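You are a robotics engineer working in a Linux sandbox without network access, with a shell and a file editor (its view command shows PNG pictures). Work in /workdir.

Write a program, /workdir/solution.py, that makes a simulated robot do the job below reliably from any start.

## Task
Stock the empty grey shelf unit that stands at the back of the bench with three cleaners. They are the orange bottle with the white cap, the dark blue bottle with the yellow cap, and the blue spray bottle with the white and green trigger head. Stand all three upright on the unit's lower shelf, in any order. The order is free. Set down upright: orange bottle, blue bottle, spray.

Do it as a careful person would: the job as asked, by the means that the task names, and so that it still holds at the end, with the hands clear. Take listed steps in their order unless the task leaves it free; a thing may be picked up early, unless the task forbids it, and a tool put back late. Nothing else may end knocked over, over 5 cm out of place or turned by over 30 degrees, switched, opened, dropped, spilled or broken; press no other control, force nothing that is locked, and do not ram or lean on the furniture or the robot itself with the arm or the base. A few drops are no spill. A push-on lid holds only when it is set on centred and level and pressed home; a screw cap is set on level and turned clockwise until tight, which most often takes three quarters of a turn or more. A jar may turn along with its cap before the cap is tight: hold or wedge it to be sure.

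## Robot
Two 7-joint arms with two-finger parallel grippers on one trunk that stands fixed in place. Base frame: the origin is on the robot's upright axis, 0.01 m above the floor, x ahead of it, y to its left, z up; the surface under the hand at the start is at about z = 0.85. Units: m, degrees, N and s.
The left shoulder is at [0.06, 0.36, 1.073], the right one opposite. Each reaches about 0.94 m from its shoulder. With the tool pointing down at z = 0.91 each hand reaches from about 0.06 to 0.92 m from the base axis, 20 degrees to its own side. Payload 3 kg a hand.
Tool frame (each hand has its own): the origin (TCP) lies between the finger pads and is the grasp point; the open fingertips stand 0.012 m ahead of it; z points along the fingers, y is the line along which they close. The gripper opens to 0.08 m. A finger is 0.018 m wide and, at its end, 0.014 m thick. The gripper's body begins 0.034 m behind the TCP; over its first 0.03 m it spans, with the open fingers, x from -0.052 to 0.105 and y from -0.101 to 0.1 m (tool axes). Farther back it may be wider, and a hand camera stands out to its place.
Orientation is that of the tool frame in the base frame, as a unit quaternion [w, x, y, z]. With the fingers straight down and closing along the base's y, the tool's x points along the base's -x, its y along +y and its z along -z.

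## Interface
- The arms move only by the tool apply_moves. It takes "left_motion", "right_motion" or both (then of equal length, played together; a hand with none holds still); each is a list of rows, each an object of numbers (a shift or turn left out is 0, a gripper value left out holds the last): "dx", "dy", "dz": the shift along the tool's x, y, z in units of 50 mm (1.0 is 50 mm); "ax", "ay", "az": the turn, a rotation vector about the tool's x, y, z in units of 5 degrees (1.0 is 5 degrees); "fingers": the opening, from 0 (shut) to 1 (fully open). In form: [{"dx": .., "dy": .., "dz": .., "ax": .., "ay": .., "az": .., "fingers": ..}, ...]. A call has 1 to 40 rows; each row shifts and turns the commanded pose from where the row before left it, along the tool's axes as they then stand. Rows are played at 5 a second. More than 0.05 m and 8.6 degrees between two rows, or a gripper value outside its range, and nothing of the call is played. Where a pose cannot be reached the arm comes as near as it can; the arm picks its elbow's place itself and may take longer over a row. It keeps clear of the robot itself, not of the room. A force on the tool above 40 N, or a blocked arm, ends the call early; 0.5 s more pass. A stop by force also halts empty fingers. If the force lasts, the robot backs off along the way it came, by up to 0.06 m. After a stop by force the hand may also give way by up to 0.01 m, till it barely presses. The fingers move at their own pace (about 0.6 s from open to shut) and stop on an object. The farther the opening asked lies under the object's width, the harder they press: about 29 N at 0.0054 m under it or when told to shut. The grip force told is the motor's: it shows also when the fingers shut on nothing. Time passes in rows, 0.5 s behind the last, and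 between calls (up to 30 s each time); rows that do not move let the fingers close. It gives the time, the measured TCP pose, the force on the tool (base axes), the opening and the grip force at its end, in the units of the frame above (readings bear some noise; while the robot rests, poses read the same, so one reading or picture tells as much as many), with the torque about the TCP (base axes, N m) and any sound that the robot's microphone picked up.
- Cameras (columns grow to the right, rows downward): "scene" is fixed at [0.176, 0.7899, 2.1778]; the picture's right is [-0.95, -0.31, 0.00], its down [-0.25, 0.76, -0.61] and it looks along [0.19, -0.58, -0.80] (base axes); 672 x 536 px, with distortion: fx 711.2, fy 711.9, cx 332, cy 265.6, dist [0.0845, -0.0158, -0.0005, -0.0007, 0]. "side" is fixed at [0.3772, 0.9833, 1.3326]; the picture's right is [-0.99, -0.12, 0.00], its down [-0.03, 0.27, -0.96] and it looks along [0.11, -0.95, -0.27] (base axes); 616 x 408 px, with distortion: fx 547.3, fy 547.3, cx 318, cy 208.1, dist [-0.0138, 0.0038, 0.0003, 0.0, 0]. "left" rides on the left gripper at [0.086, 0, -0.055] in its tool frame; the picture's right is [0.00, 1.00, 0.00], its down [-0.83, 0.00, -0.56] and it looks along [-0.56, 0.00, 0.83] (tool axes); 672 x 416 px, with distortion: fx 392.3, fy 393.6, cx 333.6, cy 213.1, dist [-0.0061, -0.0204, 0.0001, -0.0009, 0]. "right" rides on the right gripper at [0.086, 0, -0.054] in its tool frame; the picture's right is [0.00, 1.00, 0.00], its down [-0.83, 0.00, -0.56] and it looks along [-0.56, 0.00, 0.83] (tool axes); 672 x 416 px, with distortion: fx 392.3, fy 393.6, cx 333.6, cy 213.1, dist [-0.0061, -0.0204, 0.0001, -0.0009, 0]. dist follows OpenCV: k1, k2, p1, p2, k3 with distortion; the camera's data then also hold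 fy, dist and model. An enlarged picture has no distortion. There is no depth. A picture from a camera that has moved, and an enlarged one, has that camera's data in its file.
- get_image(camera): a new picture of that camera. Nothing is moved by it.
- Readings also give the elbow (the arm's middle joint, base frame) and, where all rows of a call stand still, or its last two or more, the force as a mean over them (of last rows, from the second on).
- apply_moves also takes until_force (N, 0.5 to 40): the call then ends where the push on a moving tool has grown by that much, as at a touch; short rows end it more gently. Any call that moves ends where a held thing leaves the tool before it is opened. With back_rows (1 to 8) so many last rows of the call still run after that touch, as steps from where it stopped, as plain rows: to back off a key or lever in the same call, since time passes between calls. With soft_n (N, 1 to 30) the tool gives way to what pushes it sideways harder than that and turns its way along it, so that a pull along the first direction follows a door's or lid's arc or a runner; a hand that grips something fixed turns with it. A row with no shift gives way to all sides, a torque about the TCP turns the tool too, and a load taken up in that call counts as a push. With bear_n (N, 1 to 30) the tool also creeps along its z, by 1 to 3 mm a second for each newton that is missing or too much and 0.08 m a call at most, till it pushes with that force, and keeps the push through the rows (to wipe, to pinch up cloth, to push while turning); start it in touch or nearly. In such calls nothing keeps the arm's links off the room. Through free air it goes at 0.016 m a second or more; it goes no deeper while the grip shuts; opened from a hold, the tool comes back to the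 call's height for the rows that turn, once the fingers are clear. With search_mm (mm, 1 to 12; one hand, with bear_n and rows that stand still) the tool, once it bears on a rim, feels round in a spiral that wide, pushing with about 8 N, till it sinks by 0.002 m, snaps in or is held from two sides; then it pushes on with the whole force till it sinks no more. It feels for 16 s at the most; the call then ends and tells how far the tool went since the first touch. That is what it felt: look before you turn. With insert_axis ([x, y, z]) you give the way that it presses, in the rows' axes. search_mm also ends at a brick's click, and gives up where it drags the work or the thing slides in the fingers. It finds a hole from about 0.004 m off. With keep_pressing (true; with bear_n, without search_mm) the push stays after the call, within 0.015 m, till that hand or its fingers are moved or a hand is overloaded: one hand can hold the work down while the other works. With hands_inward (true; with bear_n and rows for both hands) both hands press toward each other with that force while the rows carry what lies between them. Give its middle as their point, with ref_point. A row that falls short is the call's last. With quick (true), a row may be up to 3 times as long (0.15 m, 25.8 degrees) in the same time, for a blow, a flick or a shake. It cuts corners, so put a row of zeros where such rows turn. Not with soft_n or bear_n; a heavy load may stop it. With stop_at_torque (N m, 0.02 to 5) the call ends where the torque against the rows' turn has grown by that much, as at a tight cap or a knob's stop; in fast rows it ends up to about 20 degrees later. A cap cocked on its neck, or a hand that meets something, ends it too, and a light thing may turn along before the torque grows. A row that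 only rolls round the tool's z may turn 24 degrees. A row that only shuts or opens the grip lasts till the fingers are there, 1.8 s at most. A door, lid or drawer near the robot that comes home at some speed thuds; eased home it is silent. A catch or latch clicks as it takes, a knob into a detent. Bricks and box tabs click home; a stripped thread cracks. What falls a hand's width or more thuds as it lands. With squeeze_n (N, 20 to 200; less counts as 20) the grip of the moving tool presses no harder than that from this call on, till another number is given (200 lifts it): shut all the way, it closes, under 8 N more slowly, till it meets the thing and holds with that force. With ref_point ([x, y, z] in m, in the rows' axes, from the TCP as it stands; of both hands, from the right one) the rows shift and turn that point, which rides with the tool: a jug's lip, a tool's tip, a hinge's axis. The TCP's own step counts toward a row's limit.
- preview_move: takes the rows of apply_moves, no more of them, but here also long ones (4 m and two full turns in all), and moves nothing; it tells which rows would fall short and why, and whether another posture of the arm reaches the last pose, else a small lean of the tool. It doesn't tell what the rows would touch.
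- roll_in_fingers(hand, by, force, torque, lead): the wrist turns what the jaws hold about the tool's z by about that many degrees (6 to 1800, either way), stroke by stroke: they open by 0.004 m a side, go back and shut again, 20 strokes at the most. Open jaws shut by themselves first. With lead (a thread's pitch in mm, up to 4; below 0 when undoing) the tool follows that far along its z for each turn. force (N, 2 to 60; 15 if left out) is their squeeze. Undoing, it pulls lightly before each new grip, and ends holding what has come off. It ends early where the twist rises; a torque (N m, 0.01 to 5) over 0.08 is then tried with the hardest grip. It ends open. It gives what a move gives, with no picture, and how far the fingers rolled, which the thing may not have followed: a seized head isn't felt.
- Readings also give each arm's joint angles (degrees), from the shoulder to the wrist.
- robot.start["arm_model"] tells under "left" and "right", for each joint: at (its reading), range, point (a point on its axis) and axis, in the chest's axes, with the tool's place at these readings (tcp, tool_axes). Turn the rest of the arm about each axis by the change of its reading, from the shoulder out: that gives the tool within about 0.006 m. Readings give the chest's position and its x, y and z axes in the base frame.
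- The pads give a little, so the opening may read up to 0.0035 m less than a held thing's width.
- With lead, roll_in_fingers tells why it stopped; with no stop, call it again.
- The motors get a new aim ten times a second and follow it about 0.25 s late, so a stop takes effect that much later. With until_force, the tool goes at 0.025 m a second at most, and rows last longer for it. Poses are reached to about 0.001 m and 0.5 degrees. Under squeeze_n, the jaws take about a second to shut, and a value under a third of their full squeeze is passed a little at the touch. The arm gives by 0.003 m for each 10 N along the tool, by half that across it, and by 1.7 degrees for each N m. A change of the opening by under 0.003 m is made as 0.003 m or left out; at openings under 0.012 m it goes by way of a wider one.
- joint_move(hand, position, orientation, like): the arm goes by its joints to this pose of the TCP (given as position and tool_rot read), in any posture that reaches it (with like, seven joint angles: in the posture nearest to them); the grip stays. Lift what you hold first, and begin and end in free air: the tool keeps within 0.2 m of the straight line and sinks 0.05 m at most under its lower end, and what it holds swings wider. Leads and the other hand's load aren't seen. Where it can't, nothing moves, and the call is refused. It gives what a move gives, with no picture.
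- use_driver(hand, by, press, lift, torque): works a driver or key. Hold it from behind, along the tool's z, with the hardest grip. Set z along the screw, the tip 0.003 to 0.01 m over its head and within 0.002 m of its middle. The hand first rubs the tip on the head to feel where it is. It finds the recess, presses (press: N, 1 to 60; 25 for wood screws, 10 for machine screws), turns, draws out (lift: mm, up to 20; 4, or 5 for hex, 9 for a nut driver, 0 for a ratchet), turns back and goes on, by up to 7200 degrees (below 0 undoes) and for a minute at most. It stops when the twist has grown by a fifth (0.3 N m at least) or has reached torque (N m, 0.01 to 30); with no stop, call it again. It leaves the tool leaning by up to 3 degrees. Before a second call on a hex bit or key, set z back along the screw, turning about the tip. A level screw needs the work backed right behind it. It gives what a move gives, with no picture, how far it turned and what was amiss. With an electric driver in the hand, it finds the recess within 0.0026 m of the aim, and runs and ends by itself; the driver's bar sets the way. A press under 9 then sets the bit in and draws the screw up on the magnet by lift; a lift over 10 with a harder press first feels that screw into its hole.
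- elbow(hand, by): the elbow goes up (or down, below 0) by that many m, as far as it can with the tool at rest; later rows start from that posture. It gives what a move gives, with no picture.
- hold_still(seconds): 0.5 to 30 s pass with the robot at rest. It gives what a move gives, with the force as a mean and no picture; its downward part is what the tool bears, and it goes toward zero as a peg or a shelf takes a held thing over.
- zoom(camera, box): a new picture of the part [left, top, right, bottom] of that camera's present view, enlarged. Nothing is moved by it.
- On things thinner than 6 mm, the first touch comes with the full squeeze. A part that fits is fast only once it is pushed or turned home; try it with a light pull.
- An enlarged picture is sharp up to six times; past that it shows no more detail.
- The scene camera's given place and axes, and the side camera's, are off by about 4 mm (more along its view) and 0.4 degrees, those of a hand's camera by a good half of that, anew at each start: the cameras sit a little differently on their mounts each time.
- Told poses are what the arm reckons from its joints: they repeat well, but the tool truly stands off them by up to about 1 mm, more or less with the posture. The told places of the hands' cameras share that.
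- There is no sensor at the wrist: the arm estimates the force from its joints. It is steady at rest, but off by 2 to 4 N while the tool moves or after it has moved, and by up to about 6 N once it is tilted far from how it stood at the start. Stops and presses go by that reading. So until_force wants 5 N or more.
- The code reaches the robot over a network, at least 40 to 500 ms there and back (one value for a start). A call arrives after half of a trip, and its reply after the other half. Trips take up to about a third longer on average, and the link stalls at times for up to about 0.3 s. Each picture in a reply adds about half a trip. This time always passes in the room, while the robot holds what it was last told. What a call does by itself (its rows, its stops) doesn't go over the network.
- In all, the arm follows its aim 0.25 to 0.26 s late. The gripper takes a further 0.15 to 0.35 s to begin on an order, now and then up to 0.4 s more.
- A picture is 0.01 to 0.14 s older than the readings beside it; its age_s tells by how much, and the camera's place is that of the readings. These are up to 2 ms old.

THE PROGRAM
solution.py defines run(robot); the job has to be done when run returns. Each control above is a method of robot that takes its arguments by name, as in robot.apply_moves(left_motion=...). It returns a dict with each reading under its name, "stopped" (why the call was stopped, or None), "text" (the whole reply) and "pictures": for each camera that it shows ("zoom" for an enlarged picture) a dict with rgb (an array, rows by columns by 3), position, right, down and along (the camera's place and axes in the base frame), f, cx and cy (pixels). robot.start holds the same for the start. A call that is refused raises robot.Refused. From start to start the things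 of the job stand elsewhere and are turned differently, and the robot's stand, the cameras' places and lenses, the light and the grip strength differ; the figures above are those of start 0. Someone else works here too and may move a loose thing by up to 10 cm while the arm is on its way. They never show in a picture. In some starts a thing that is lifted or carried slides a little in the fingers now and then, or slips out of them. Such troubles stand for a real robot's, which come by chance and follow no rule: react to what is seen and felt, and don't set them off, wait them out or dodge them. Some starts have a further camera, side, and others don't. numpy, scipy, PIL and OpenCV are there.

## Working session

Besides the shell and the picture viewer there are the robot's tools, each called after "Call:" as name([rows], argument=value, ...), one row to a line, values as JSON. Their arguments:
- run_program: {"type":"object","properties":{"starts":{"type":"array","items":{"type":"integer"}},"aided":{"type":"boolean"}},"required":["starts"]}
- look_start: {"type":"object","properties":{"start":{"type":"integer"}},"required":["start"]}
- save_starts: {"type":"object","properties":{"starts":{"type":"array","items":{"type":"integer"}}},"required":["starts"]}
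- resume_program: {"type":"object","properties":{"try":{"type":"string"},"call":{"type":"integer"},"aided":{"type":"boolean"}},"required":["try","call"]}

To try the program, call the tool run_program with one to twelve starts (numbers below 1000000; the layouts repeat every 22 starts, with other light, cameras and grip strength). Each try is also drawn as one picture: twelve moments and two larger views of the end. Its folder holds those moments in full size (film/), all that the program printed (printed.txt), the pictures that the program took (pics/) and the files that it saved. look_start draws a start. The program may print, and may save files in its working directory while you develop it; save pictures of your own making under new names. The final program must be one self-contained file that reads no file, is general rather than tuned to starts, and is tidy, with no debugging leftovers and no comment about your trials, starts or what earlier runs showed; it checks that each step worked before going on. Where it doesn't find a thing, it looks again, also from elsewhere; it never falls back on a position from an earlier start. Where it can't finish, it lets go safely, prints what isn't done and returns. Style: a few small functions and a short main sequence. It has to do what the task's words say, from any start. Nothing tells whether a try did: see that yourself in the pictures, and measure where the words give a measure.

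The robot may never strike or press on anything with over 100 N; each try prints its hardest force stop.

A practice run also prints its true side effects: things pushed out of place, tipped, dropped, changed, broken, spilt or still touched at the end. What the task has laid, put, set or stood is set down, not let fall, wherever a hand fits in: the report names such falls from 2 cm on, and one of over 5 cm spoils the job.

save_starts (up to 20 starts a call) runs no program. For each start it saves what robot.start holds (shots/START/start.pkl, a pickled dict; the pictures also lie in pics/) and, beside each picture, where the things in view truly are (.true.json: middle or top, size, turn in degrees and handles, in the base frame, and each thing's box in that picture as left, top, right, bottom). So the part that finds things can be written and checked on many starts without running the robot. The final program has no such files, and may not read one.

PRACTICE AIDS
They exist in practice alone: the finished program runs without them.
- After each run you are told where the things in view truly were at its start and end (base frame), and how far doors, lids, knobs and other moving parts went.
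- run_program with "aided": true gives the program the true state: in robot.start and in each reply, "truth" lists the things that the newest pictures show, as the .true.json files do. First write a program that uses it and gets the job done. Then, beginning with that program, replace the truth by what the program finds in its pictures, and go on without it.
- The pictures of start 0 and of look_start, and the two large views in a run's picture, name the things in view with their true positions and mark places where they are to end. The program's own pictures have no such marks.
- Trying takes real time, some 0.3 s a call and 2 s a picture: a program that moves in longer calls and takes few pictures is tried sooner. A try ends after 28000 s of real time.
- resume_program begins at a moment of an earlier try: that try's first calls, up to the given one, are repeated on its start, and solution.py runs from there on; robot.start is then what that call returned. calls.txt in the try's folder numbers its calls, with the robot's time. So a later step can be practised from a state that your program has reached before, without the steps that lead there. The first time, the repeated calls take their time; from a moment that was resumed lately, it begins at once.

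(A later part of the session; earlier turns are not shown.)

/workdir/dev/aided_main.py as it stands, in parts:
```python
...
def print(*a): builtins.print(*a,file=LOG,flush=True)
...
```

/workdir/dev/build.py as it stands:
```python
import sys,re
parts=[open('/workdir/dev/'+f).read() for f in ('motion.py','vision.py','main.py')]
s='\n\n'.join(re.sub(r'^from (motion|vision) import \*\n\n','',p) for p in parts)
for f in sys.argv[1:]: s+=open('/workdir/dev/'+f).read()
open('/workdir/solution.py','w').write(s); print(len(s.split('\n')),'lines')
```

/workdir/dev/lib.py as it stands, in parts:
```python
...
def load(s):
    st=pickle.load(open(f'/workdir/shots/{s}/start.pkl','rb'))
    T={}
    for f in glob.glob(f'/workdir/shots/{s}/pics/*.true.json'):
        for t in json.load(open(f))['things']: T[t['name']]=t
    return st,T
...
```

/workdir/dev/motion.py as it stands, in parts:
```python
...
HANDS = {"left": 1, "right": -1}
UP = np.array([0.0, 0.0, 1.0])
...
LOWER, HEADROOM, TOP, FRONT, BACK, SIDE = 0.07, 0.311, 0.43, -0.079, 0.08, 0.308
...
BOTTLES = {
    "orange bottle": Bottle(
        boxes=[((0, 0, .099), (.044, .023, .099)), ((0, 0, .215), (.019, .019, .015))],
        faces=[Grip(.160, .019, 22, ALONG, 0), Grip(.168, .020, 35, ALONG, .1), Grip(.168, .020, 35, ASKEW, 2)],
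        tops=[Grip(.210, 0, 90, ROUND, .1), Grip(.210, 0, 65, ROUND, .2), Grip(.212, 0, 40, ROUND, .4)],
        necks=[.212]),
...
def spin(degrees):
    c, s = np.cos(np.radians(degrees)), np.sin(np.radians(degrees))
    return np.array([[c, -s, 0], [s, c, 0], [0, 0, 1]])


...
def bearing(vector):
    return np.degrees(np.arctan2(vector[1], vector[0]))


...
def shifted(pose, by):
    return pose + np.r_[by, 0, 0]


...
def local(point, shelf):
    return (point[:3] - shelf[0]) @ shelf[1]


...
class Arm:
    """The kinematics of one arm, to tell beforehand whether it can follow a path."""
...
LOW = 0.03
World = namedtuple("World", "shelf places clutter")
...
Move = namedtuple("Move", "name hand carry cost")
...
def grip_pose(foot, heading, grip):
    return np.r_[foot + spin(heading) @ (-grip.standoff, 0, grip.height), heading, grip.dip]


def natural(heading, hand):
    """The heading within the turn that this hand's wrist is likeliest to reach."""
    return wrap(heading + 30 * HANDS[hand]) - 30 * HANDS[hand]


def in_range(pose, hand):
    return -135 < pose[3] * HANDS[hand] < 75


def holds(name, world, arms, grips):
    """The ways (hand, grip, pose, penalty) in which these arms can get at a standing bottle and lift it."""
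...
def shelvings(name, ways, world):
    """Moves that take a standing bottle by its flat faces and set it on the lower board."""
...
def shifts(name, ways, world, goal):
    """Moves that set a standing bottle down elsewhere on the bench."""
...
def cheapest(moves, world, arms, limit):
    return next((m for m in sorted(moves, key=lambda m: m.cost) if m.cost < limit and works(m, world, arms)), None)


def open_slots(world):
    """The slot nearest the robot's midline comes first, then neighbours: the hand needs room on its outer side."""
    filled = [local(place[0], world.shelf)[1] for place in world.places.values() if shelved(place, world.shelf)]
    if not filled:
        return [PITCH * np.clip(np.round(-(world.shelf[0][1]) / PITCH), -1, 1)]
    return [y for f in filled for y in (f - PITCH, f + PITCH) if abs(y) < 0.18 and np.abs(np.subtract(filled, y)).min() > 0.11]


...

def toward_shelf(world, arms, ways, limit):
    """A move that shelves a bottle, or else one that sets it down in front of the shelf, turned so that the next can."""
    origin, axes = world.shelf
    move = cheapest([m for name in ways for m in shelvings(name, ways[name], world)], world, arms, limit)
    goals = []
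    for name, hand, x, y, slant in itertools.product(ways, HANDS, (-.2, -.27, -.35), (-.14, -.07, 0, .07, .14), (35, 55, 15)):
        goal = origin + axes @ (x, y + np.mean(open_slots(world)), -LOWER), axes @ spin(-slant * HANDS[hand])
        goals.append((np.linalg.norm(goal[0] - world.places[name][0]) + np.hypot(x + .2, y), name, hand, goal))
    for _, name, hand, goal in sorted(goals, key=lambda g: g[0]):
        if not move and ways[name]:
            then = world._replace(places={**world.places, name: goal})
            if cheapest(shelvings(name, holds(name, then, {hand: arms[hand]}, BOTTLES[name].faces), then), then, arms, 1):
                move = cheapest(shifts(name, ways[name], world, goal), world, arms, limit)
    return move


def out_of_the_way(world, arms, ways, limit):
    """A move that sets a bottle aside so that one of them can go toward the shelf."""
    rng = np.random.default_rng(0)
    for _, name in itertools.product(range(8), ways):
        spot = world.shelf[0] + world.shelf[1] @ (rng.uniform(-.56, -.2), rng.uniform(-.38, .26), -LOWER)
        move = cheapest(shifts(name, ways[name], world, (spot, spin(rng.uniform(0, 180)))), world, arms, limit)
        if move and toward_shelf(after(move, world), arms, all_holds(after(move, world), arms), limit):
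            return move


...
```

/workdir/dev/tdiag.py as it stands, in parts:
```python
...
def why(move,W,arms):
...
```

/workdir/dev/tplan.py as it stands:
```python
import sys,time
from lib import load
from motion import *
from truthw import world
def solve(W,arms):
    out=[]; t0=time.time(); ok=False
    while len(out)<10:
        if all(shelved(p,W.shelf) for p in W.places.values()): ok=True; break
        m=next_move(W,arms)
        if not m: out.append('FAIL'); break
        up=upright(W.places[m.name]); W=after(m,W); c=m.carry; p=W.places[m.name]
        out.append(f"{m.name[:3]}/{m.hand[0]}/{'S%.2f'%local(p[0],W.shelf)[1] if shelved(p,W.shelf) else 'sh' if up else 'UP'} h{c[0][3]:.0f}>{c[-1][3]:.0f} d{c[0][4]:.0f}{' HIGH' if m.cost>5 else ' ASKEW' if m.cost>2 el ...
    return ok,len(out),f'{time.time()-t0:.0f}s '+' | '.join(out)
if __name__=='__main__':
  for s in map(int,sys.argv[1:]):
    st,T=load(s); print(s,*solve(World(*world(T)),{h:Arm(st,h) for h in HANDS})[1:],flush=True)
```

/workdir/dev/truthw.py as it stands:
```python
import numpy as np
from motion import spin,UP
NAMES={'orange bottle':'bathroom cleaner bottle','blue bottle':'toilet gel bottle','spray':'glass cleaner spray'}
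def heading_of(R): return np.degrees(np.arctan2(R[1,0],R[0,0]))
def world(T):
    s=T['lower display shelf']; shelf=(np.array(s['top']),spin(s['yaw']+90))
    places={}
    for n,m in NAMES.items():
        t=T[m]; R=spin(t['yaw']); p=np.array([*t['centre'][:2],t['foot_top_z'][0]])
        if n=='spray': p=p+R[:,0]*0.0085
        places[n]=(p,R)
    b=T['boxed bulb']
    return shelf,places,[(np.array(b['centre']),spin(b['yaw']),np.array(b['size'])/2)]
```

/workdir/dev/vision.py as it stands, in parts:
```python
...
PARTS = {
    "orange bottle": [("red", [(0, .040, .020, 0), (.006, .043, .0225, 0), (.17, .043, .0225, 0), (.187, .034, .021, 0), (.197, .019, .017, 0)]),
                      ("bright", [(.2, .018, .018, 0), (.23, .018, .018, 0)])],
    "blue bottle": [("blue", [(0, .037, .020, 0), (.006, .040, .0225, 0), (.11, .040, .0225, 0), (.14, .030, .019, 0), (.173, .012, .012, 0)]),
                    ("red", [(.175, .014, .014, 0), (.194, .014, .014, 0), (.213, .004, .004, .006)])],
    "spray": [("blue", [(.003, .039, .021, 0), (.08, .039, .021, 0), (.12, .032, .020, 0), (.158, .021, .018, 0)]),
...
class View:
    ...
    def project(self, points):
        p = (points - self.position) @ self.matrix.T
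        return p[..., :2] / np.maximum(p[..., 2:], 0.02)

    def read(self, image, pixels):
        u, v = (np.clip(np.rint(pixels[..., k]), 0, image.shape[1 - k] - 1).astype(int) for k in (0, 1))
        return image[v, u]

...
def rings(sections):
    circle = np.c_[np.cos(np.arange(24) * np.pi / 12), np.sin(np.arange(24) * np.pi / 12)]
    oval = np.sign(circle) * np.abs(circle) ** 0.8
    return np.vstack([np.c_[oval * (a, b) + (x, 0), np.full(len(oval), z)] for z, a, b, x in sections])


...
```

```bash
cd /workdir/runs; cat 012_start0/log.txt | cut -c1-200; grep -E "SURVEY|MOVE|STOP" 012_start4/log.txt | cut -c1-200; wc -l ../dev/{motion,vision,main,hooks}.py
```

```text
SURVEY c10 ev1 n=6 ora up [-518.  132.  -70.] err[ 2. -0.  2.] 12 | blu up [-614. -328.  -70.] err[-5.  1.  2.] -1 | spr up [-456.  -67.  -70.] err[-1. -1.  2.] -0 | box[ 0. -2.]
MOVE spray right h1>3 d22>22 z0.960 cost 0.32 to [-10.  -0.   0.] 2s
   homed
   c14 t=29.6 z=0.960 gap=0.0801 Fz=0.2 rel=[10.  1. 19.] yaw=1 tilt=0
   c15 t=31.7 z=0.960 gap=0.0447 Fz=0.6 rel=[ 9.  0. 19.] yaw=0 tilt=0
   c16 t=33.1 z=0.990 gap=0.0447 Fz=-3.7 rel=[ 8. -0. 19.] yaw=0 tilt=0
   c17 t=35.3 z=0.990 gap=0.0441 Fz=-3.5 rel=[13.  0. 15.] yaw=-0 tilt=4
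   c18 t=37.5 z=0.989 gap=0.0441 Fz=-4.1 rel=[13.  0. 16.] yaw=-0 tilt=4
   c19 t=39.7 z=0.989 gap=0.0441 Fz=-3.3 rel=[13.  0. 16.] yaw=0 tilt=5
   c20 t=41.6 z=1.054 gap=0.0441 Fz=-5.0 rel=[14.  0. 16.] yaw=0 tilt=4
   c21 t=43.4 z=1.054 gap=0.0441 Fz=-1.9 rel=[13.  1. 16.] yaw=0 tilt=4
   c22 t=45.1 z=1.053 gap=0.0441 Fz=-3.3 rel=[13. -0. 17.] yaw=-0 tilt=5
   c23 t=47.2 z=1.035 gap=0.0441 Fz=-1.4 rel=[14.  0. 17.] yaw=-0 tilt=4 touch
   c24 t=48.6 z=1.035 gap=0.0441 Fz=-3.3 rel=[13.  0. 17.] yaw=-0 tilt=3 touch
   c25 t=50.2 z=1.035 gap=0.0801 Fz=0.4 rel=[ 6. -1. 15.] yaw=-0 tilt=1
   c26 t=52.0 z=1.036 gap=0.0801 Fz=2.0 rel=[74.  1. 13.] yaw=-0 tilt=0
   c27 t=57.8 z=1.451 gap=0.0801 Fz=-2.1 rel=[ 651.  135. -402.] yaw=-17 tilt=0
SURVEY c37 ev3 n=6 ora up [-518.  132.  -70.] err[ 2. -0.  2.] 14 | blu up [-615. -328.  -70.] err[-5.  1.  2.] -4 | spr SHELF [-13.  -2.   0.] err[-0. -3.  2.] 0 | box[ 0. -2.]
MOVE orange bottle left h47>-5 d35>35 z1.020 cost 0.60 to [-10. 123.   0.] 2s
   homed
   c41 t=85.7 z=1.020 gap=0.0801 Fz=1.1 rel=[ 19.   1. -57.] yaw=-14 tilt=0
   c42 t=87.5 z=1.020 gap=0.0426 Fz=1.3 rel=[ 21.  -1. -56.] yaw=-5 tilt=1
   c43 t=88.8 z=1.050 gap=0.0426 Fz=-2.6 rel=[ 21.  -2. -56.] yaw=-5 tilt=2
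   c44 t=91.1 z=1.050 gap=0.0426 Fz=-4.0 rel=[ 21.  -2. -57.] yaw=-5 tilt=2
   c45 t=93.3 z=1.049 gap=0.0426 Fz=-4.0 rel=[ 21.  -3. -56.] yaw=-5 tilt=2
   c46 t=95.5 z=1.050 gap=0.0426 Fz=-3.8 rel=[ 21.  -2. -57.] yaw=-5 tilt=2
   c47 t=97.7 z=1.081 gap=0.0420 Fz=-3.6 rel=[ 19.  -1. -59.] yaw=-2 tilt=4
   c48 t=99.8 z=1.114 gap=0.0420 Fz=-2.5 rel=[ 20.  -1. -58.] yaw=-2 tilt=4
   c49 t=101.6 z=1.113 gap=0.0420 Fz=-4.1 rel=[ 20.  -2. -58.] yaw=-2 tilt=3
   c50 t=103.4 z=1.114 gap=0.0420 Fz=-5.1 rel=[ 20.  -2. -59.] yaw=-2 tilt=4
   c51 t=105.5 z=1.094 gap=0.0420 Fz=-0.4 rel=[ 20.  -2. -59.] yaw=-2 tilt=4 touch
   c52 t=106.9 z=1.094 gap=0.0420 Fz=-0.1 rel=[ 20.  -2. -59.] yaw=-2 tilt=3 touch
   c53 t=108.3 z=1.094 gap=0.0798 Fz=1.5 rel=[ 15.  -3. -60.] yaw=-2 tilt=2
   c54 t=110.1 z=1.093 gap=0.0798 Fz=2.3 rel=[ 84.  -4. -60.] yaw=-2 tilt=1
   c55 t=115.3 z=1.451 gap=0.0798 Fz=-2.6 rel=[ 604.   20. -418.] yaw=13 tilt=0
SURVEY c65 ev5 n=6 ora SHELF [-12. 117.   0.] err[ 4. -2.  2.] -1 | blu up [-614. -328.  -70.] err[-4.  1.  2.] 1 | spr SHELF [-13.  -2.   0.] err[ 0. -3.  2.] 1 | box[-0. -2.]
MOVE blue bottle left h-117>-86 d40>40 z1.036 cost 0.61 to [-200. -127.  -70.] 1s
   homed
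   c69 t=142.7 z=1.036 gap=0.0798 Fz=0.7 rel=[ -2.   3. -92.] yaw=119 tilt=0
   c70 t=144.5 z=1.036 gap=0.0294 Fz=0.7 rel=[ -1.   0. -92.] yaw=119 tilt=1
   c71 t=145.8 z=1.066 gap=0.0294 Fz=-4.3 rel=[ -2.  -0. -92.] yaw=119 tilt=0
   c72 t=148.1 z=1.065 gap=0.0294 Fz=-5.2 rel=[ -2.   1. -91.] yaw=118 tilt=1
   c73 t=150.2 z=1.065 gap=0.0294 Fz=-4.8 rel=[ -2.  -0. -91.] yaw=118 tilt=0
   c74 t=152.4 z=1.066 gap=0.0294 Fz=-4.0 rel=[ -2.   0. -91.] yaw=118 tilt=1
   c75 t=154.6 z=1.066 gap=0.0294 Fz=-4.5 rel=[ -2.   0. -92.] yaw=118 tilt=0
   c76 t=157.2 z=1.036 gap=0.0294 Fz=-2.3 rel=[ -2.  -0. -92.] yaw=117 tilt=0 touch
   c77 t=158.9 z=1.035 gap=0.0801 Fz=0.7 rel=[ -2.  -0. -91.] yaw=117 tilt=0
   c78 t=160.8 z=1.081 gap=0.0801 Fz=1.4 rel=[  51.   -1. -137.] yaw=117 tilt=0
   c79 t=165.8 z=1.449 gap=0.0801 Fz=-0.1 rel=[ 510. -274. -505.] yaw=51 tilt=0
SURVEY c89 ev7 n=6 ora SHELF [-12. 116.   0.] err[ 4. -3.  2.] -1 | blu up [-201. -128.  -70.] err[-0. -4.  2.] -1 | spr SHELF [-13.  -2.   0.] err[ 0. -3.  2.] 0 | box[ 1. -2.]
MOVE blue bottle right h30>34 d90>90 z1.040 cost 0.21 to [-200. -127.  -70.] 1s
   c92 t=191.1 z=1.040 gap=0.0801 Fz=-0.3 rel=[  2.   2. -96.] yaw=1 tilt=0
   c93 t=192.5 z=1.040 gap=0.0285 Fz=-0.3 rel=[  2.   1. -96.] yaw=1 tilt=1
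   c94 t=193.9 z=1.069 gap=0.0288 Fz=-5.6 rel=[  2.   1. -96.] yaw=1 tilt=1
   c95 t=195.1 z=1.070 gap=0.0288 Fz=-5.1 rel=[  2.   1. -95.] yaw=1 tilt=1
   c96 t=197.6 z=1.040 gap=0.0288 Fz=-4.2 rel=[  2.   2. -96.] yaw=1 tilt=1 touch
   c97 t=199.2 z=1.040 gap=0.0795 Fz=-0.8 rel=[  3.   4. -96.] yaw=1 tilt=1
   c98 t=201.0 z=1.110 gap=0.0795 Fz=-0.5 rel=[   3.    2. -166.] yaw=1 tilt=0
   c99 t=205.5 z=1.450 gap=0.0795 Fz=-0.5 rel=[ 442.   89. -506.] yaw=15 tilt=0
SURVEY c109 ev9 n=6 ora SHELF [-13. 116.   0.] err[ 3. -2.  2.] -1 | blu up [-199. -126.  -70.] err[-1. -4.  2.] 0 | spr SHELF [-13.  -2.   0.] err[-0. -3.  2.] 0 | box[ 2. -2.]
MOVE blue bottle right h35>23 d35>35 z0.964 cost 0.23 to [ -10. -127.    0.] 1s
   c112 t=232.0 z=0.964 gap=0.0795 Fz=1.8 rel=[ 22.   1. -20.] yaw=-0 tilt=0
   c113 t=234.4 z=0.964 gap=0.0423 Fz=1.8 rel=[ 22.   0. -20.] yaw=-0 tilt=0
   c114 t=235.8 z=0.993 gap=0.0423 Fz=-3.8 rel=[ 22.   0. -19.] yaw=-1 tilt=1
   c115 t=237.4 z=0.993 gap=0.0420 Fz=-2.8 rel=[ 21.   0. -19.] yaw=-0 tilt=1
   c116 t=239.2 z=1.058 gap=0.0420 Fz=-2.4 rel=[ 22.   0. -21.] yaw=-1 tilt=3
   c117 t=240.9 z=1.057 gap=0.0420 Fz=-2.0 rel=[ 22.   0. -22.] yaw=-1 tilt=3
   c118 t=242.7 z=1.057 gap=0.0417 Fz=-1.4 rel=[ 22.   1. -21.] yaw=-1 tilt=3
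   c119 t=244.9 z=1.037 gap=0.0420 Fz=-0.7 rel=[ 23.   1. -21.] yaw=-0 tilt=3 touch
   c120 t=246.3 z=1.037 gap=0.0420 Fz=-0.2 rel=[ 23.   1. -22.] yaw=-0 tilt=2 touch
   c121 t=247.9 z=1.037 gap=0.0798 Fz=1.4 rel=[ 19.   1. -22.] yaw=-0 tilt=1
   c122 t=249.7 z=1.036 gap=0.0798 Fz=0.9 rel=[ 90.   3. -22.] yaw=-1 tilt=0
   c123 t=256.5 z=1.449 gap=0.0798 Fz=-1.6 rel=[ 617.   16. -435.] yaw=2 tilt=0
SURVEY c133 ev11 n=6 ora SHELF [-12. 117.   0.] err[ 4. -2.  2.] -1 | blu SHELF [ -12. -129.    0.] err[-0. -4.  2.] -2 | spr SHELF [-13.  -2.   0.] err[ 0. -3.  2.] 0 | box[ 2. -2.]
SURVEY c10 ev1 n=6 ora up [-481.  148.  -70.] err[ 2. -2. -3.] 7 | blu up [-370. -315.  -70.] err[ 0. -4. -3.] 2 | spr up [-151.  -50.  -70.] err[ 1. -2. -3.] 1 | box[ 2. -3.]
MOVE spray left h-95>-33 d35>35 z0.952 cost 0.39 to [-10.  -0.   0.] 1s
SURVEY c37 ev3 n=6 ora up [-481.  148.  -70.] err[ 2. -2. -3.] 7 | blu up [-370. -315.  -70.] err[ 0. -5. -3.] 3 | spr SHELF [-9. -3.  0.] err[ 2. -4. -3.] -2 | box[ 2. -3.]
MOVE blue bottle left h-70>-23 d35>35 z0.959 cost 1.25 to [-10. 122.   0.] 3s
SURVEY c65 ev5 n=6 ora up [-481.  148.  -70.] err[ 2. -2. -3.] 7 | blu SHELF [-10. 122.   0.] err[ 4. -3. -3.] 2 | spr SHELF [-9. -2.  0.] err[ 3. -4. -3.] -0 | box[ 3. -3.]
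MOVE orange bottle right h61>36 d65>65 z1.057 cost 0.24 to [-200. -127.  -70.] 2s
SURVEY c89 ev7 n=6 ora up [-198. -131.  -70.] err[ 2. -3. -3.] -1 | blu SHELF [ -9. 122.   0.] err[ 4. -3. -3.] 4 | spr SHELF [-10.  -3.   0.] err[ 2. -4. -3.] -4 | box[ 3. -3.]
MOVE orange bottle right h29>36 d90>90 z1.057 cost 0.11 to [-200. -128.  -70.] 1s
SURVEY c110 ev9 n=6 ora up [-202. -127.  -70.] err[ 2. -3. -3.] -1 | blu SHELF [-10. 122.   0.] err[ 4. -3. -3.] 2 | spr SHELF [-9. -3.  0.] err[ 2. -4. -3.] -2 | box[ 3. -3.]
MOVE orange bottle right h35>25 d35>35 z1.015 cost 0.23 to [ -10. -128.    0.] 1s
SURVEY c134 ev11 n=6 ora SHELF [  -8. -128.    0.] err[ 3. -3. -3.] -2 | blu SHELF [-10. 122.   0.] err[ 4. -3. -3.] 1 | spr SHELF [-9. -3.  0.] err[ 2. -4. -3.] -2 | box[ 3. -3.]
  364 ../dev/motion.py
  206 ../dev/vision.py
  133 ../dev/main.py
   67 ../dev/hooks.py
  770 total
```

View /workdir/runs/012_start4/film.png

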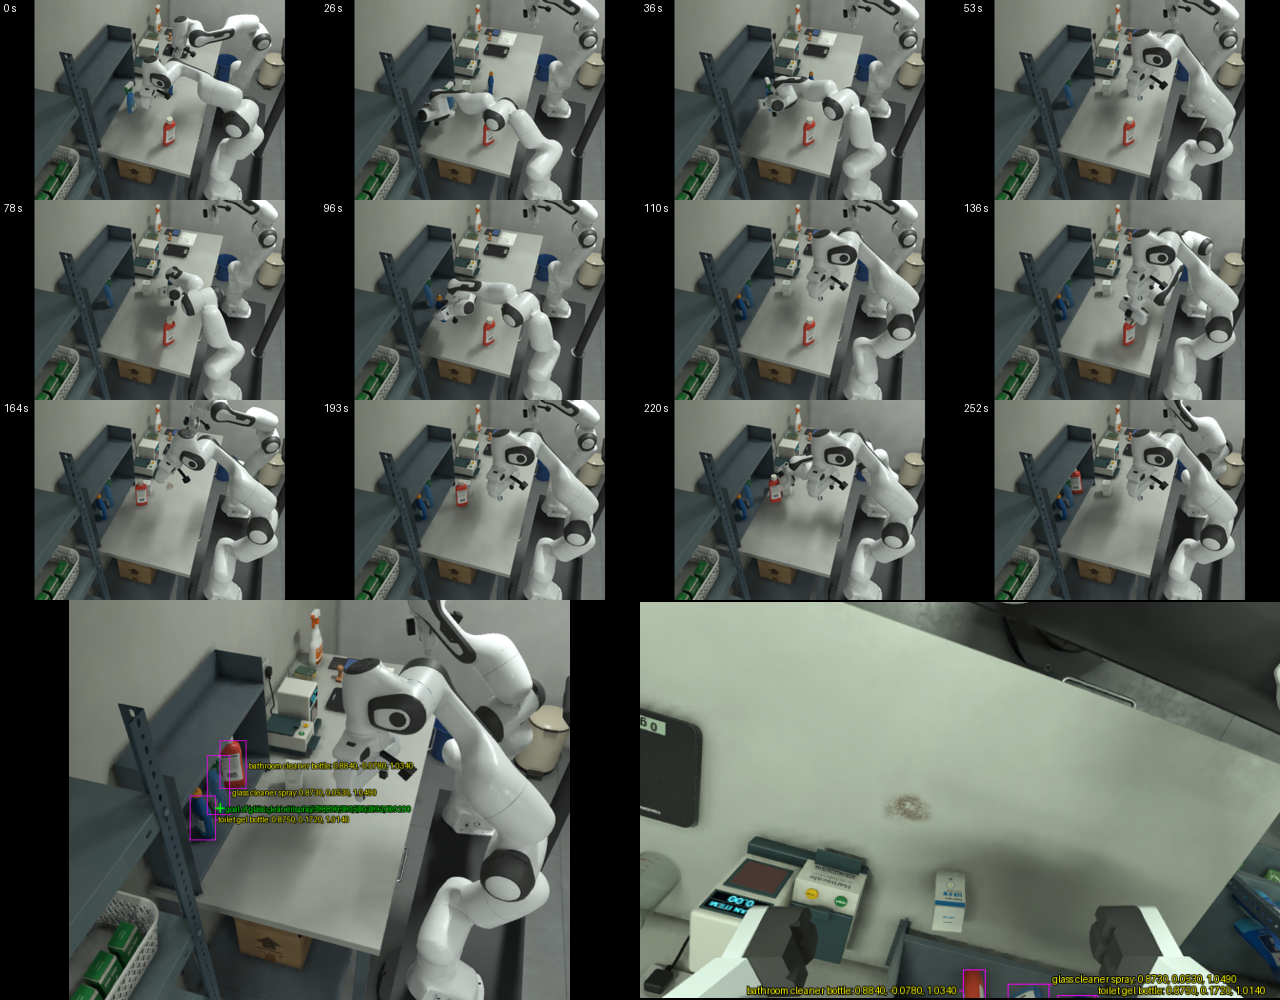

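```bash
cd /workdir/dev; export OMP_NUM_THREADS=1
cat > ev.py <<'E'
import pickle,glob,sys
from vision import *
from truthw import NAMES
def loadev(f):
    e=pickle.load(open(f,'rb'))
    e['views']=[View({**p,'rgb':cv2.imdecode(p['rgb'],1)},w) for p,w in e['views']]
    return e
def true_place(e,n):
    t=e['truth'][NAMES[n]]; R=spin(t['yaw']); p=np.array([*t['centre'][:2],t['foot_top_z'][0]])
    return (p+(R[:,0]*0.0085 if n=='spray' else 0),R)
def crop(v,name,places,size=260,half=0.14):
    c=places[0][0]+places[0][1][:,2]*0.12; u=v.project(c); s=max(v.f/np.linalg.norm(c-v.position)*half,20)
    k=size/(2*s); M=np.array([[-k,0,size/2+k*u[0]],[0,-k,size/2+k*u[1]]])
    im=cv2.warpAffine(np.clip(v.rgb*200,0,255).astype(np.uint8)[:,:,::-1],M,(size,size),flags=cv2.INTER_CUBIC).copy()
    for pl,col in zip(places,[(0,255,0),(255,0,255),(0,255,255)]):
        for _,sec in PARTS[name]:
            px=v.project(pl[0]+rings(sec)@pl[1].T)@M[:,:2].T+M[:,2]
            cv2.polylines(im,[np.rint(cv2.convexHull(np.clip(px,-3000,3000).astype(np.float32))*16).astype(np.int32)],True,col,1,cv2.LINE_AA,4)
    return im
def sheet(rows,out='/workdir/dev/a.png'):
    w=max(len(r) for r in rows); cv2.imwrite(out,np.vstack([np.hstack(r+[r[0]*0]*(w-len(r))) for r in rows]))
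E
python - <<'E'
from ev import *
rows=[]
for f in ['../runs/012_start0/ev01_survey.pkl','../runs/012_start4/ev01_survey.pkl']:
    e=loadev(f); n='orange bottle'
    rows.append([crop(v,n,[true_place(e,n),e['world'][1][n]]) for v in e['views']])
sheet(rows)
E
```

```text
(no output)
```

View /workdir/dev/a.png

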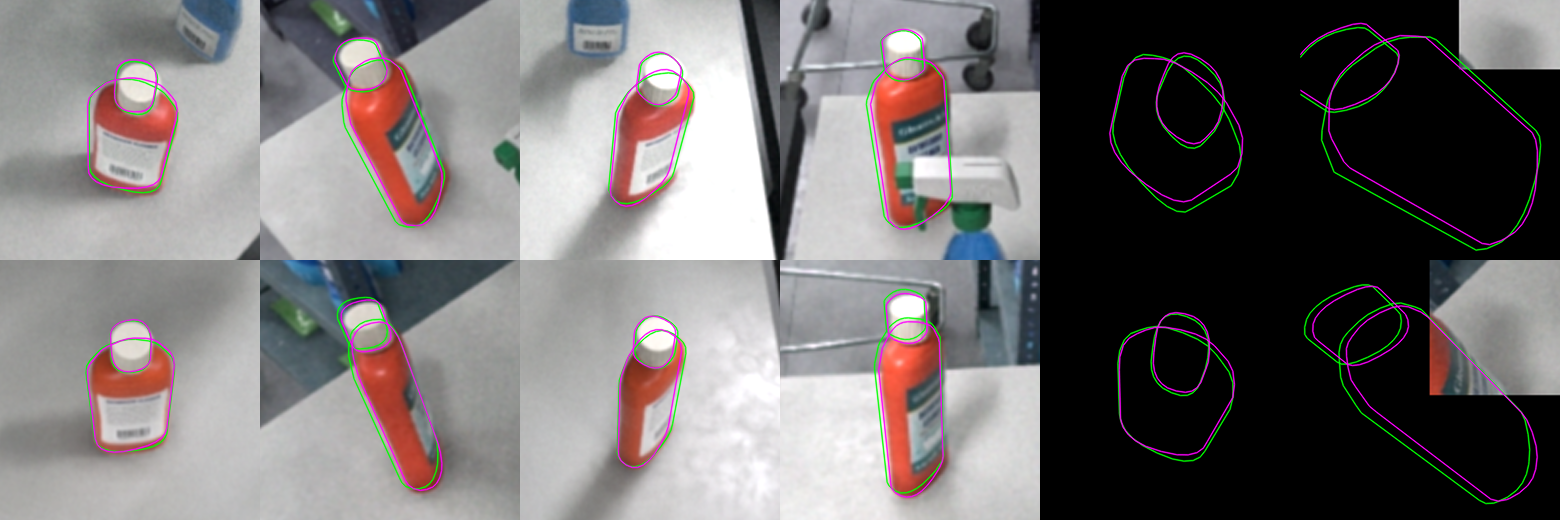

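```bash
cd /workdir/dev; export OMP_NUM_THREADS=1
cat > t5.py <<'E'
from tdiag import *
import pickle
for s,f,n in ((0,'../runs/012_start0/ev07_survey.pkl','blue bottle'),(4,'../runs/012_start4/ev07_survey.pkl','orange bottle')):
    W=World(*pickle.load(open(f,'rb'))['world']); st,T=load(s); arms={h:Arm(st,h) for h in HANDS}
    p=W.places[n]; print(local(p[0],W.shelf).round(3),bearing(p[1][:,0]),open_slots(W))
    for g in BOTTLES[n].faces[:2]:
        for take in [t for t in (grip_pose(p[0],natural(bearing(p[1][:,0])+a,'right'),g) for a in g.headings) if in_range(t,'right')]:
            print(' ',g.dip,round(take[3]),why(Move(n,'right',[take,shifted(take,LOW*UP),take],0),W,arms))
    print(collections.Counter(why(m,W,arms) for m in shelvings(n,holds(n,W,arms,BOTTLES[n].faces[:2]),W)))
E
python t5.py
```

```text
[-0.201 -0.128 -0.07 ] 29.701267806127863 [np.float64(-0.12672719838397561)]
  22 30 j6@2
  35 30 j6@3
Counter()
[-0.198 -0.131 -0.07 ] -150.55426251860027 [np.float64(-0.12803306831656044)]
  22 29 j6@3
  35 29 j6@3
Counter()
```

```bash
cd /workdir/dev; export OMP_NUM_THREADS=1
python - <<'E'
s=open('motion.py').read()
a=s.index("def toward_shelf"); b=s.index("def out_of_the_way")
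s=s[:a]+'''def ready(name, hand, goal, world, arms):
    """Whether this hand could shelve the bottle from there, even if it stood turned a little."""
    worlds = [world._replace(places={**world.places, name: (goal[0], goal[1] @ spin(turn))}) for turn in (-6, 6)]
    return all(cheapest(shelvings(name, holds(name, w, {hand: arms[hand]}, BOTTLES[name].faces[:2]), w), w, arms, 1) for w in worlds)


def toward_shelf(world, arms, ways, limit):
    """A move that shelves a bottle, or else one that sets it down in front of the shelf, turned so that the next can."""
    origin, axes = world.shelf
    move = cheapest([m for name in ways for m in shelvings(name, ways[name], world)], world, arms, limit)
    goals = []
    for name, hand, x, y, slant in itertools.product(ways, HANDS, (-.2, -.27, -.35), (-.14, -.07, 0, .07, .14), (42, 60, 22)):
        goal = origin + axes @ (x, y + np.mean(open_slots(world)), -LOWER), axes @ spin(-slant * HANDS[hand])
        goals.append((np.linalg.norm(goal[0] - world.places[name][0]) + np.hypot(x + .2, y), name, hand, goal))
    for _, name, hand, goal in sorted(goals, key=lambda g: g[0]):
        if not move and ways[name] and ready(name, hand, goal, world, arms):
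            move = cheapest(shifts(name, ways[name], world, goal), world, arms, limit)
    return move


'''+s[b:]
open('motion.py','w').write(s)
E
(timeout 550 python tplan.py 4 0 1 2 3 5 6 7 8 9 10 > o1.txt &  timeout 550 python tplan.py 11 12 13 14 15 16 17 18 19 20 21 > o2.txt; wait); cat o1.txt o2.txt | awk '{printf "%s:%s/%s%s%s%s ", $1,$2,$3, (/FAIL/?"FAIL":""), (/HIGH/?"HIGH":""), (/ASKEW/?"ASKEW":"")}'; python build.py hooks.py
```

```text
4:4/17sASKEW 0:4/10s 1:6/11s 2:5/11s 3:6/15s 5:5/9s 6:6/11s 7:6/12s 8:5/10s 9:5/8s 10:5/25s 11:6/41s 12:4/12s 13:6/11s 14:6/22s 15:4/5s 16:5/8s 17:5/10s 18:10/27s 19:5/10s 20:6/15s 21:6/9s 775 lines
```

Call:
run_program(starts=[3,8,1,2,5,6,7,9], aided=true)

```text
start 3: the program ran to its end; ended at 334 s after 172 calls; force stops 0; side effects: none; picture: runs/013_start3/film.png
truly, at the start (base frame, m): bathroom cleaner bottle middle [0.405, 0.084, 0.982], turned -102.0 degrees; lower display shelf top [0.906, 0.038, 0.939], turned -84.0 degrees; toilet gel bottle middle [0.364, -0.179, 0.963], turned 151.0 degrees; glass cleaner spray middle [0.696, -0.076, 0.998], turned -30.0 degrees; front glass spray trigger middle [0.669, -0.06, 1.082], turned to -0.0 degrees (shut 0.0, open 20.0); bathroom cleaner cap middle [0.405, 0.084, 1.083], turned -102.0 degrees; boxed bulb middle [0.736, -0.245, 0.926], turned -72.0 degrees; toilet gel cap middle [0.364, -0.179, 1.064], turned 151.0 degrees; print key middle [0.791, -0.428, 0.971], slid to -0.0 (shut 0.0, open 0.002); clear key middle [0.797, -0.482, 0.971], slid to -0.0 (shut 0.0, open 0.002); labeller roll lid middle [0.88, -0.448, 0.975], turned to -0.0 degrees (shut 0.0, open 105.0)
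truly, at the end (base frame, m): bathroom cleaner bottle middle [0.896, 0.039, 1.052], turned -38.0 degrees; lower display shelf top [0.906, 0.038, 0.939], turned -84.0 degrees; toilet gel bottle middle [0.909, -0.088, 1.033], turned -158.0 degrees; glass cleaner spray middle [0.876, 0.166, 1.068], turned -14.0 degrees
truly, parts that move: front glass spray trigger turns from 0 (shut) to 20 (open) degrees: -0 at the start, -0 to -0 on the way, -0 at the end; print key slides from 0 (shut) to 2 (open) mm: -0 at the start, -0 to -0 on the way, -0 at the end; clear key slides from 0 (shut) to 2 (open) mm: -0 at the start, -0 to -0 on the way, -0 at the end; labeller roll lid turns from 0 (shut) to 105 (open) degrees: -0 at the start, -0 to -0 on the way, -0 at the end; left bench drawer slides from 0 (shut) to 330 (open) mm: 0 at the start, 0 to 0 on the way, 0 at the end
All three cleaners stand on the lower shelf.

start 8: the program ran to its end; ended at 354 s after 191 calls; force stops 0; side effects: none; picture: runs/013_start8/film.png
truly, at the start (base frame, m): bathroom cleaner bottle middle [0.371, 0.136, 0.976], turned 174.0 degrees; lower display shelf top [0.891, -0.006, 0.933], turned -89.0 degrees; toilet gel bottle middle [0.347, -0.073, 0.957], turned -76.0 degrees; glass cleaner spray middle [0.658, -0.2, 0.992], turned 5.0 degrees; front glass spray trigger middle [0.627, -0.202, 1.076], turned to -0.0 degrees (shut 0.0, open 20.0); bathroom cleaner cap middle [0.371, 0.136, 1.078], turned 174.0 degrees; toilet gel cap middle [0.347, -0.073, 1.058], turned -76.0 degrees; print key middle [0.731, -0.458, 0.965], slid to -0.0 (shut 0.0, open 0.002); boxed bulb middle [0.723, -0.318, 0.921], turned -77.0 degrees; clear key middle [0.732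, -0.513, 0.965], slid to -0.0 (shut 0.0, open 0.002); labeller roll lid middle [0.818, -0.487, 0.969], turned to -0.0 degrees (shut 0.0, open 105.0)
truly, at the end (base frame, m): bathroom cleaner bottle middle [0.881, 0.121, 1.046], turned 155.0 degrees; lower display shelf top [0.891, -0.006, 0.933], turned -89.0 degrees; toilet gel bottle middle [0.884, -0.129, 1.027], turned -156.0 degrees; glass cleaner spray middle [0.881, -0.007, 1.062], turned 34.0 degrees
truly, parts that move: front glass spray trigger turns from 0 (shut) to 20 (open) degrees: -0 at the start, -0 to -0 on the way, -0 at the end; print key slides from 0 (shut) to 2 (open) mm: -0 at the start, -0 to -0 on the way, -0 at the end; clear key slides from 0 (shut) to 2 (open) mm: -0 at the start, -0 to -0 on the way, -0 at the end; labeller roll lid turns from 0 (shut) to 105 (open) degrees: -0 at the start, -0 to -0 on the way, -0 at the end; left bench drawer slides from 0 (shut) to 330 (open) mm: 0 at the start, 0 to 0 on the way, 0 at the end
All three cleaners stand on the lower shelf.

start 1: the program ran to its end; ended at 304 s after 155 calls; force stops 0; side effects: none; picture: runs/013_start1/film.png
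truly, at the start (base frame, m): bathroom cleaner bottle middle [0.392, 0.109, 0.969], turned -4.0 degrees; lower display shelf top [0.925, -0.073, 0.926], turned -92.0 degrees; toilet gel bottle middle [0.393, 0.014, 0.95], turned 67.0 degrees; glass cleaner spray middle [0.753, -0.088, 0.985], turned 10.0 degrees; front glass spray trigger middle [0.722, -0.093, 1.07], turned to -0.0 degrees (shut 0.0, open 20.0); bathroom cleaner cap middle [0.392, 0.109, 1.071], turned -4.0 degrees; boxed bulb middle [0.716, -0.311, 0.914], turned -80.0 degrees; print key middle [0.743, -0.517, 0.958], slid to -0.0 (shut 0.0, open 0.002); toilet gel cap middle [0.393, 0.014, 1.051], turned 67.0 degrees; clear key middle [0.741, -0.572, 0.958], slid to -0.0 (shut 0.0, open 0.002); labeller roll lid middle [0.828, -0.55, 0.962], turned to -0.0 degrees (shut 0.0, open 105.0)
truly, at the end (base frame, m): bathroom cleaner bottle middle [0.914, -0.206, 1.039], turned 13.0 degrees; lower display shelf top [0.925, -0.073, 0.926], turned -92.0 degrees; toilet gel bottle middle [0.916, -0.082, 1.02], turned 30.0 degrees; glass cleaner spray middle [0.913, 0.041, 1.055], turned 32.0 degrees
truly, parts that move: front glass spray trigger turns from 0 (shut) to 20 (open) degrees: -0 at the start, -0 to -0 on the way, -0 at the end; print key slides from 0 (shut) to 2 (open) mm: -0 at the start, -0 to -0 on the way, -0 at the end; clear key slides from 0 (shut) to 2 (open) mm: -0 at the start, -0 to -0 on the way, -0 at the end; labeller roll lid turns from 0 (shut) to 105 (open) degrees: -0 at the start, -0 to -0 on the way, -0 at the end; left bench drawer slides from 0 (shut) to 330 (open) mm: 0 at the start, 0 to 0 on the way, 0 at the end
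All three cleaners stand on the lower shelf.

start 2: the program ran to its end; ended at 288 s after 133 calls; force stops 0; side effects: none; picture: runs/013_start2/film.png
truly, at the start (base frame, m): bathroom cleaner bottle middle [0.419, 0.129, 0.978], turned -78.0 degrees; lower display shelf top [0.904, -0.024, 0.935], turned -93.0 degrees; toilet gel bottle middle [0.295, -0.283, 0.959], turned 95.0 degrees; glass cleaner spray middle [0.664, 0.121, 0.994], turned 155.0 degrees; bathroom cleaner cap middle [0.419, 0.129, 1.079], turned -78.0 degrees; front glass spray trigger middle [0.693, 0.108, 1.078], turned to -0.0 degrees (shut 0.0, open 20.0); boxed bulb middle [0.692, -0.282, 0.922], turned -81.0 degrees; toilet gel cap middle [0.295, -0.283, 1.06], turned 95.0 degrees; print key middle [0.717, -0.465, 0.967], slid to -0.0 (shut 0.0, open 0.002); clear key middle [0.714, -0.52, 0.967], slid to -0.0 (shut 0.0, open 0.002)
truly, at the end (base frame, m): bathroom cleaner bottle middle [0.89, -0.02, 1.048], turned -145.0 degrees; lower display shelf top [0.904, -0.024, 0.935], turned -93.0 degrees; toilet gel bottle middle [0.888, -0.144, 1.029], turned 23.0 degrees; glass cleaner spray middle [0.909, 0.103, 1.064], turned 154.0 degrees
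truly, parts that move: front glass spray trigger turns from 0 (shut) to 20 (open) degrees: -0 at the start, -0 to -0 on the way, -0 at the end; print key slides from 0 (shut) to 2 (open) mm: -0 at the start, -0 to -0 on the way, -0 at the end; clear key slides from 0 (shut) to 2 (open) mm: -0 at the start, -0 to -0 on the way, -0 at the end; left bench drawer slides from 0 (shut) to 330 (open) mm: 0 at the start, 0 to 0 on the way, 0 at the end; labeller roll lid turns from 0 (shut) to 105 (open) degrees: -0 at the start, -0 to -0 on the way, -0 at the end
All three cleaners stand on the lower shelf.

start 5: the program ran to its end; ended at 245 s after 135 calls; force stops 0; side effects: none; picture: runs/013_start5/film.png
truly, at the start (base frame, m): bathroom cleaner bottle middle [0.411, 0.234, 0.981], turned -73.0 degrees; lower display shelf top [0.92, 0.02, 0.938], turned -96.0 degrees; toilet gel bottle middle [0.583, -0.23, 0.962], turned 160.0 degrees; glass cleaner spray middle [0.77, 0.011, 0.997], turned 140.0 degrees; bathroom cleaner cap middle [0.411, 0.234, 1.083], turned -73.0 degrees; toilet gel cap middle [0.583, -0.23, 1.063], turned 160.0 degrees; front glass spray trigger middle [0.794, -0.009, 1.082], turned to -0.0 degrees (shut 0.0, open 20.0); boxed bulb middle [0.692, -0.241, 0.926], turned -84.0 degrees; print key middle [0.708, -0.411, 0.97], slid to -0.0 (shut 0.0, open 0.002); clear key middle [0.703, -0.465, 0.97], slid to -0.0 (shut 0.0, open 0.002); labeller roll lid middle [0.791, -0.45, 0.974], turned to -0.0 degrees (shut 0.0, open 105.0)
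truly, at the end (base frame, m): bathroom cleaner bottle middle [0.924, 0.148, 1.051], turned -17.0 degrees; lower display shelf top [0.92, 0.02, 0.938], turned -96.0 degrees; toilet gel bottle middle [0.898, -0.101, 1.032], turned 179.0 degrees; glass cleaner spray middle [0.918, 0.025, 1.067], turned -142.0 degrees
truly, parts that move: front glass spray trigger turns from 0 (shut) to 20 (open) degrees: -0 at the start, -0 to -0 on the way, -0 at the end; print key slides from 0 (shut) to 2 (open) mm: -0 at the start, -0 to -0 on the way, -0 at the end; clear key slides from 0 (shut) to 2 (open) mm: -0 at the start, -0 to -0 on the way, -0 at the end; labeller roll lid turns from 0 (shut) to 105 (open) degrees: -0 at the start, -0 to -0 on the way, -0 at the end; left bench drawer slides from 0 (shut) to 330 (open) mm: 0 at the start, 0 to 0 on the way, 0 at the end
All three cleaners stand on the lower shelf.

start 6: the program ran to its end; ended at 317 s after 175 calls; force stops 0; side effects: none; picture: runs/013_start6/film.png
truly, at the start (base frame, m): bathroom cleaner bottle middle [0.42, 0.105, 0.965], turned 96.0 degrees; lower display shelf top [0.905, 0.011, 0.922], turned -87.0 degrees; toilet gel bottle middle [0.341, 0.024, 0.946], turned 57.0 degrees; glass cleaner spray middle [0.54, -0.272, 0.981], turned 158.0 degrees; front glass spray trigger middle [0.569, -0.284, 1.066], turned to -0.0 degrees (shut 0.0, open 20.0); bathroom cleaner cap middle [0.42, 0.105, 1.067], turned 96.0 degrees; boxed bulb middle [0.719, -0.262, 0.91], turned -75.0 degrees; toilet gel cap middle [0.341, 0.024, 1.047], turned 57.0 degrees; print key middle [0.763, -0.447, 0.954], slid to -0.0 (shut 0.0, open 0.002); clear key middle [0.766, -0.502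, 0.954], slid to -0.0 (shut 0.0, open 0.002); labeller roll lid middle [0.851, -0.472, 0.958], turned to -0.0 degrees (shut 0.0, open 105.0); price labeller middle [0.816, -0.534, 0.96], turned -87.0 degrees
truly, at the end (base frame, m): bathroom cleaner bottle middle [0.893, 0.01, 1.035], turned 149.0 degrees; lower display shelf top [0.905, 0.011, 0.922], turned -87.0 degrees; toilet gel bottle middle [0.893, -0.122, 1.016], turned 28.0 degrees; glass cleaner spray middle [0.894, 0.13, 1.051], turned 160.0 degrees
truly, parts that move: front glass spray trigger turns from 0 (shut) to 20 (open) degrees: -0 at the start, -0 to -0 on the way, -0 at the end; print key slides from 0 (shut) to 2 (open) mm: -0 at the start, -0 to -0 on the way, -0 at the end; clear key slides from 0 (shut) to 2 (open) mm: -0 at the start, -0 to -0 on the way, -0 at the end; labeller roll lid turns from 0 (shut) to 105 (open) degrees: -0 at the start, -0 to -0 on the way, -0 at the end; left bench drawer slides from 0 (shut) to 330 (open) mm: 0 at the start, 0 to 0 on the way, 0 at the end
All three cleaners stand on the lower shelf.

start 7: the program ran to its end; ended at 290 s after 154 calls; force stops 0; side effects: none; picture: runs/013_start7/film.png
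truly, at the start (base frame, m): bathroom cleaner bottle middle [0.379, 0.094, 0.969], turned 88.0 degrees; lower display shelf top [0.871, -0.041, 0.926], turned -91.0 degrees; toilet gel bottle middle [0.272, -0.012, 0.95], turned -169.0 degrees; glass cleaner spray middle [0.579, -0.112, 0.985], turned -87.0 degrees; front glass spray trigger middle [0.578, -0.08, 1.07], turned to -0.0 degrees (shut 0.0, open 20.0); bathroom cleaner cap middle [0.379, 0.094, 1.071], turned 88.0 degrees; boxed bulb middle [0.688, -0.349, 0.914], turned -79.0 degrees; print key middle [0.699, -0.489, 0.958], slid to -0.0 (shut 0.0, open 0.002); toilet gel cap middle [0.272, -0.012, 1.051], turned -169.0 degrees; clear key middle [0.698, -0.544, 0.958], slid to -0.0 (shut 0.0, open 0.002); labeller roll lid middle [0.785, -0.52, 0.962], turned to -0.0 degrees (shut 0.0, open 105.0)
truly, at the end (base frame, m): bathroom cleaner bottle middle [0.862, 0.085, 1.039], turned -178.0 degrees; lower display shelf top [0.871, -0.041, 0.926], turned -91.0 degrees; toilet gel bottle middle [0.861, -0.163, 1.02], turned -159.0 degrees; glass cleaner spray middle [0.87, -0.035, 1.055], turned -146.0 degrees
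truly, parts that move: front glass spray trigger turns from 0 (shut) to 20 (open) degrees: -0 at the start, -0 to -0 on the way, -0 at the end; print key slides from 0 (shut) to 2 (open) mm: -0 at the start, -0 to -0 on the way, -0 at the end; clear key slides from 0 (shut) to 2 (open) mm: -0 at the start, -0 to -0 on the way, -0 at the end; labeller roll lid turns from 0 (shut) to 105 (open) degrees: -0 at the start, -0 to -0 on the way, -0 at the end
All three cleaners stand on the lower shelf.

start 9: the program ran to its end; ended at 240 s after 135 calls; force stops 0; side effects: none; picture: runs/013_start9/film.png
truly, at the start (base frame, m): bathroom cleaner bottle middle [0.343, 0.186, 0.981], turned -104.0 degrees; lower display shelf top [0.878, 0.05, 0.938], turned -88.0 degrees; toilet gel bottle middle [0.266, -0.23, 0.962], turned 126.0 degrees; glass cleaner spray middle [0.632, 0.089, 0.997], turned -33.0 degrees; front glass spray trigger middle [0.605, 0.106, 1.082], turned to -0.0 degrees (shut 0.0, open 20.0); bathroom cleaner cap middle [0.343, 0.186, 1.083], turned -104.0 degrees; boxed bulb middle [0.689, -0.222, 0.926], turned -76.0 degrees; print key middle [0.73, -0.406, 0.97], slid to -0.0 (shut 0.0, open 0.002); toilet gel cap middle [0.266, -0.23, 1.063], turned 126.0 degrees; clear key middle [0.732, -0.461, 0.97], slid to -0.0 (shut 0.0, open 0.002); labeller roll lid middle [0.817, -0.433, 0.974], turned to -0.0 degrees (shut 0.0, open 105.0)
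truly, at the end (base frame, m): bathroom cleaner bottle middle [0.868, -0.071, 1.051], turned -165.0 degrees; lower display shelf top [0.878, 0.05, 0.938], turned -88.0 degrees; toilet gel bottle middle [0.868, 0.18, 1.032], turned 160.0 degrees; glass cleaner spray middle [0.866, 0.058, 1.067], turned -32.0 degrees
truly, parts that move: front glass spray trigger turns from 0 (shut) to 20 (open) degrees: -0 at the start, -0 to -0 on the way, -0 at the end; print key slides from 0 (shut) to 2 (open) mm: -0 at the start, -0 to -0 on the way, -0 at the end; clear key slides from 0 (shut) to 2 (open) mm: -0 at the start, -0 to -0 on the way, -0 at the end; labeller roll lid turns from 0 (shut) to 105 (open) degrees: -0 at the start, -0 to -0 on the way, -0 at the end; left bench drawer slides from 0 (shut) to 330 (open) mm: 0 at the start, 0 to 0 on the way, 0 at the end
All three cleaners stand on the lower shelf.
```

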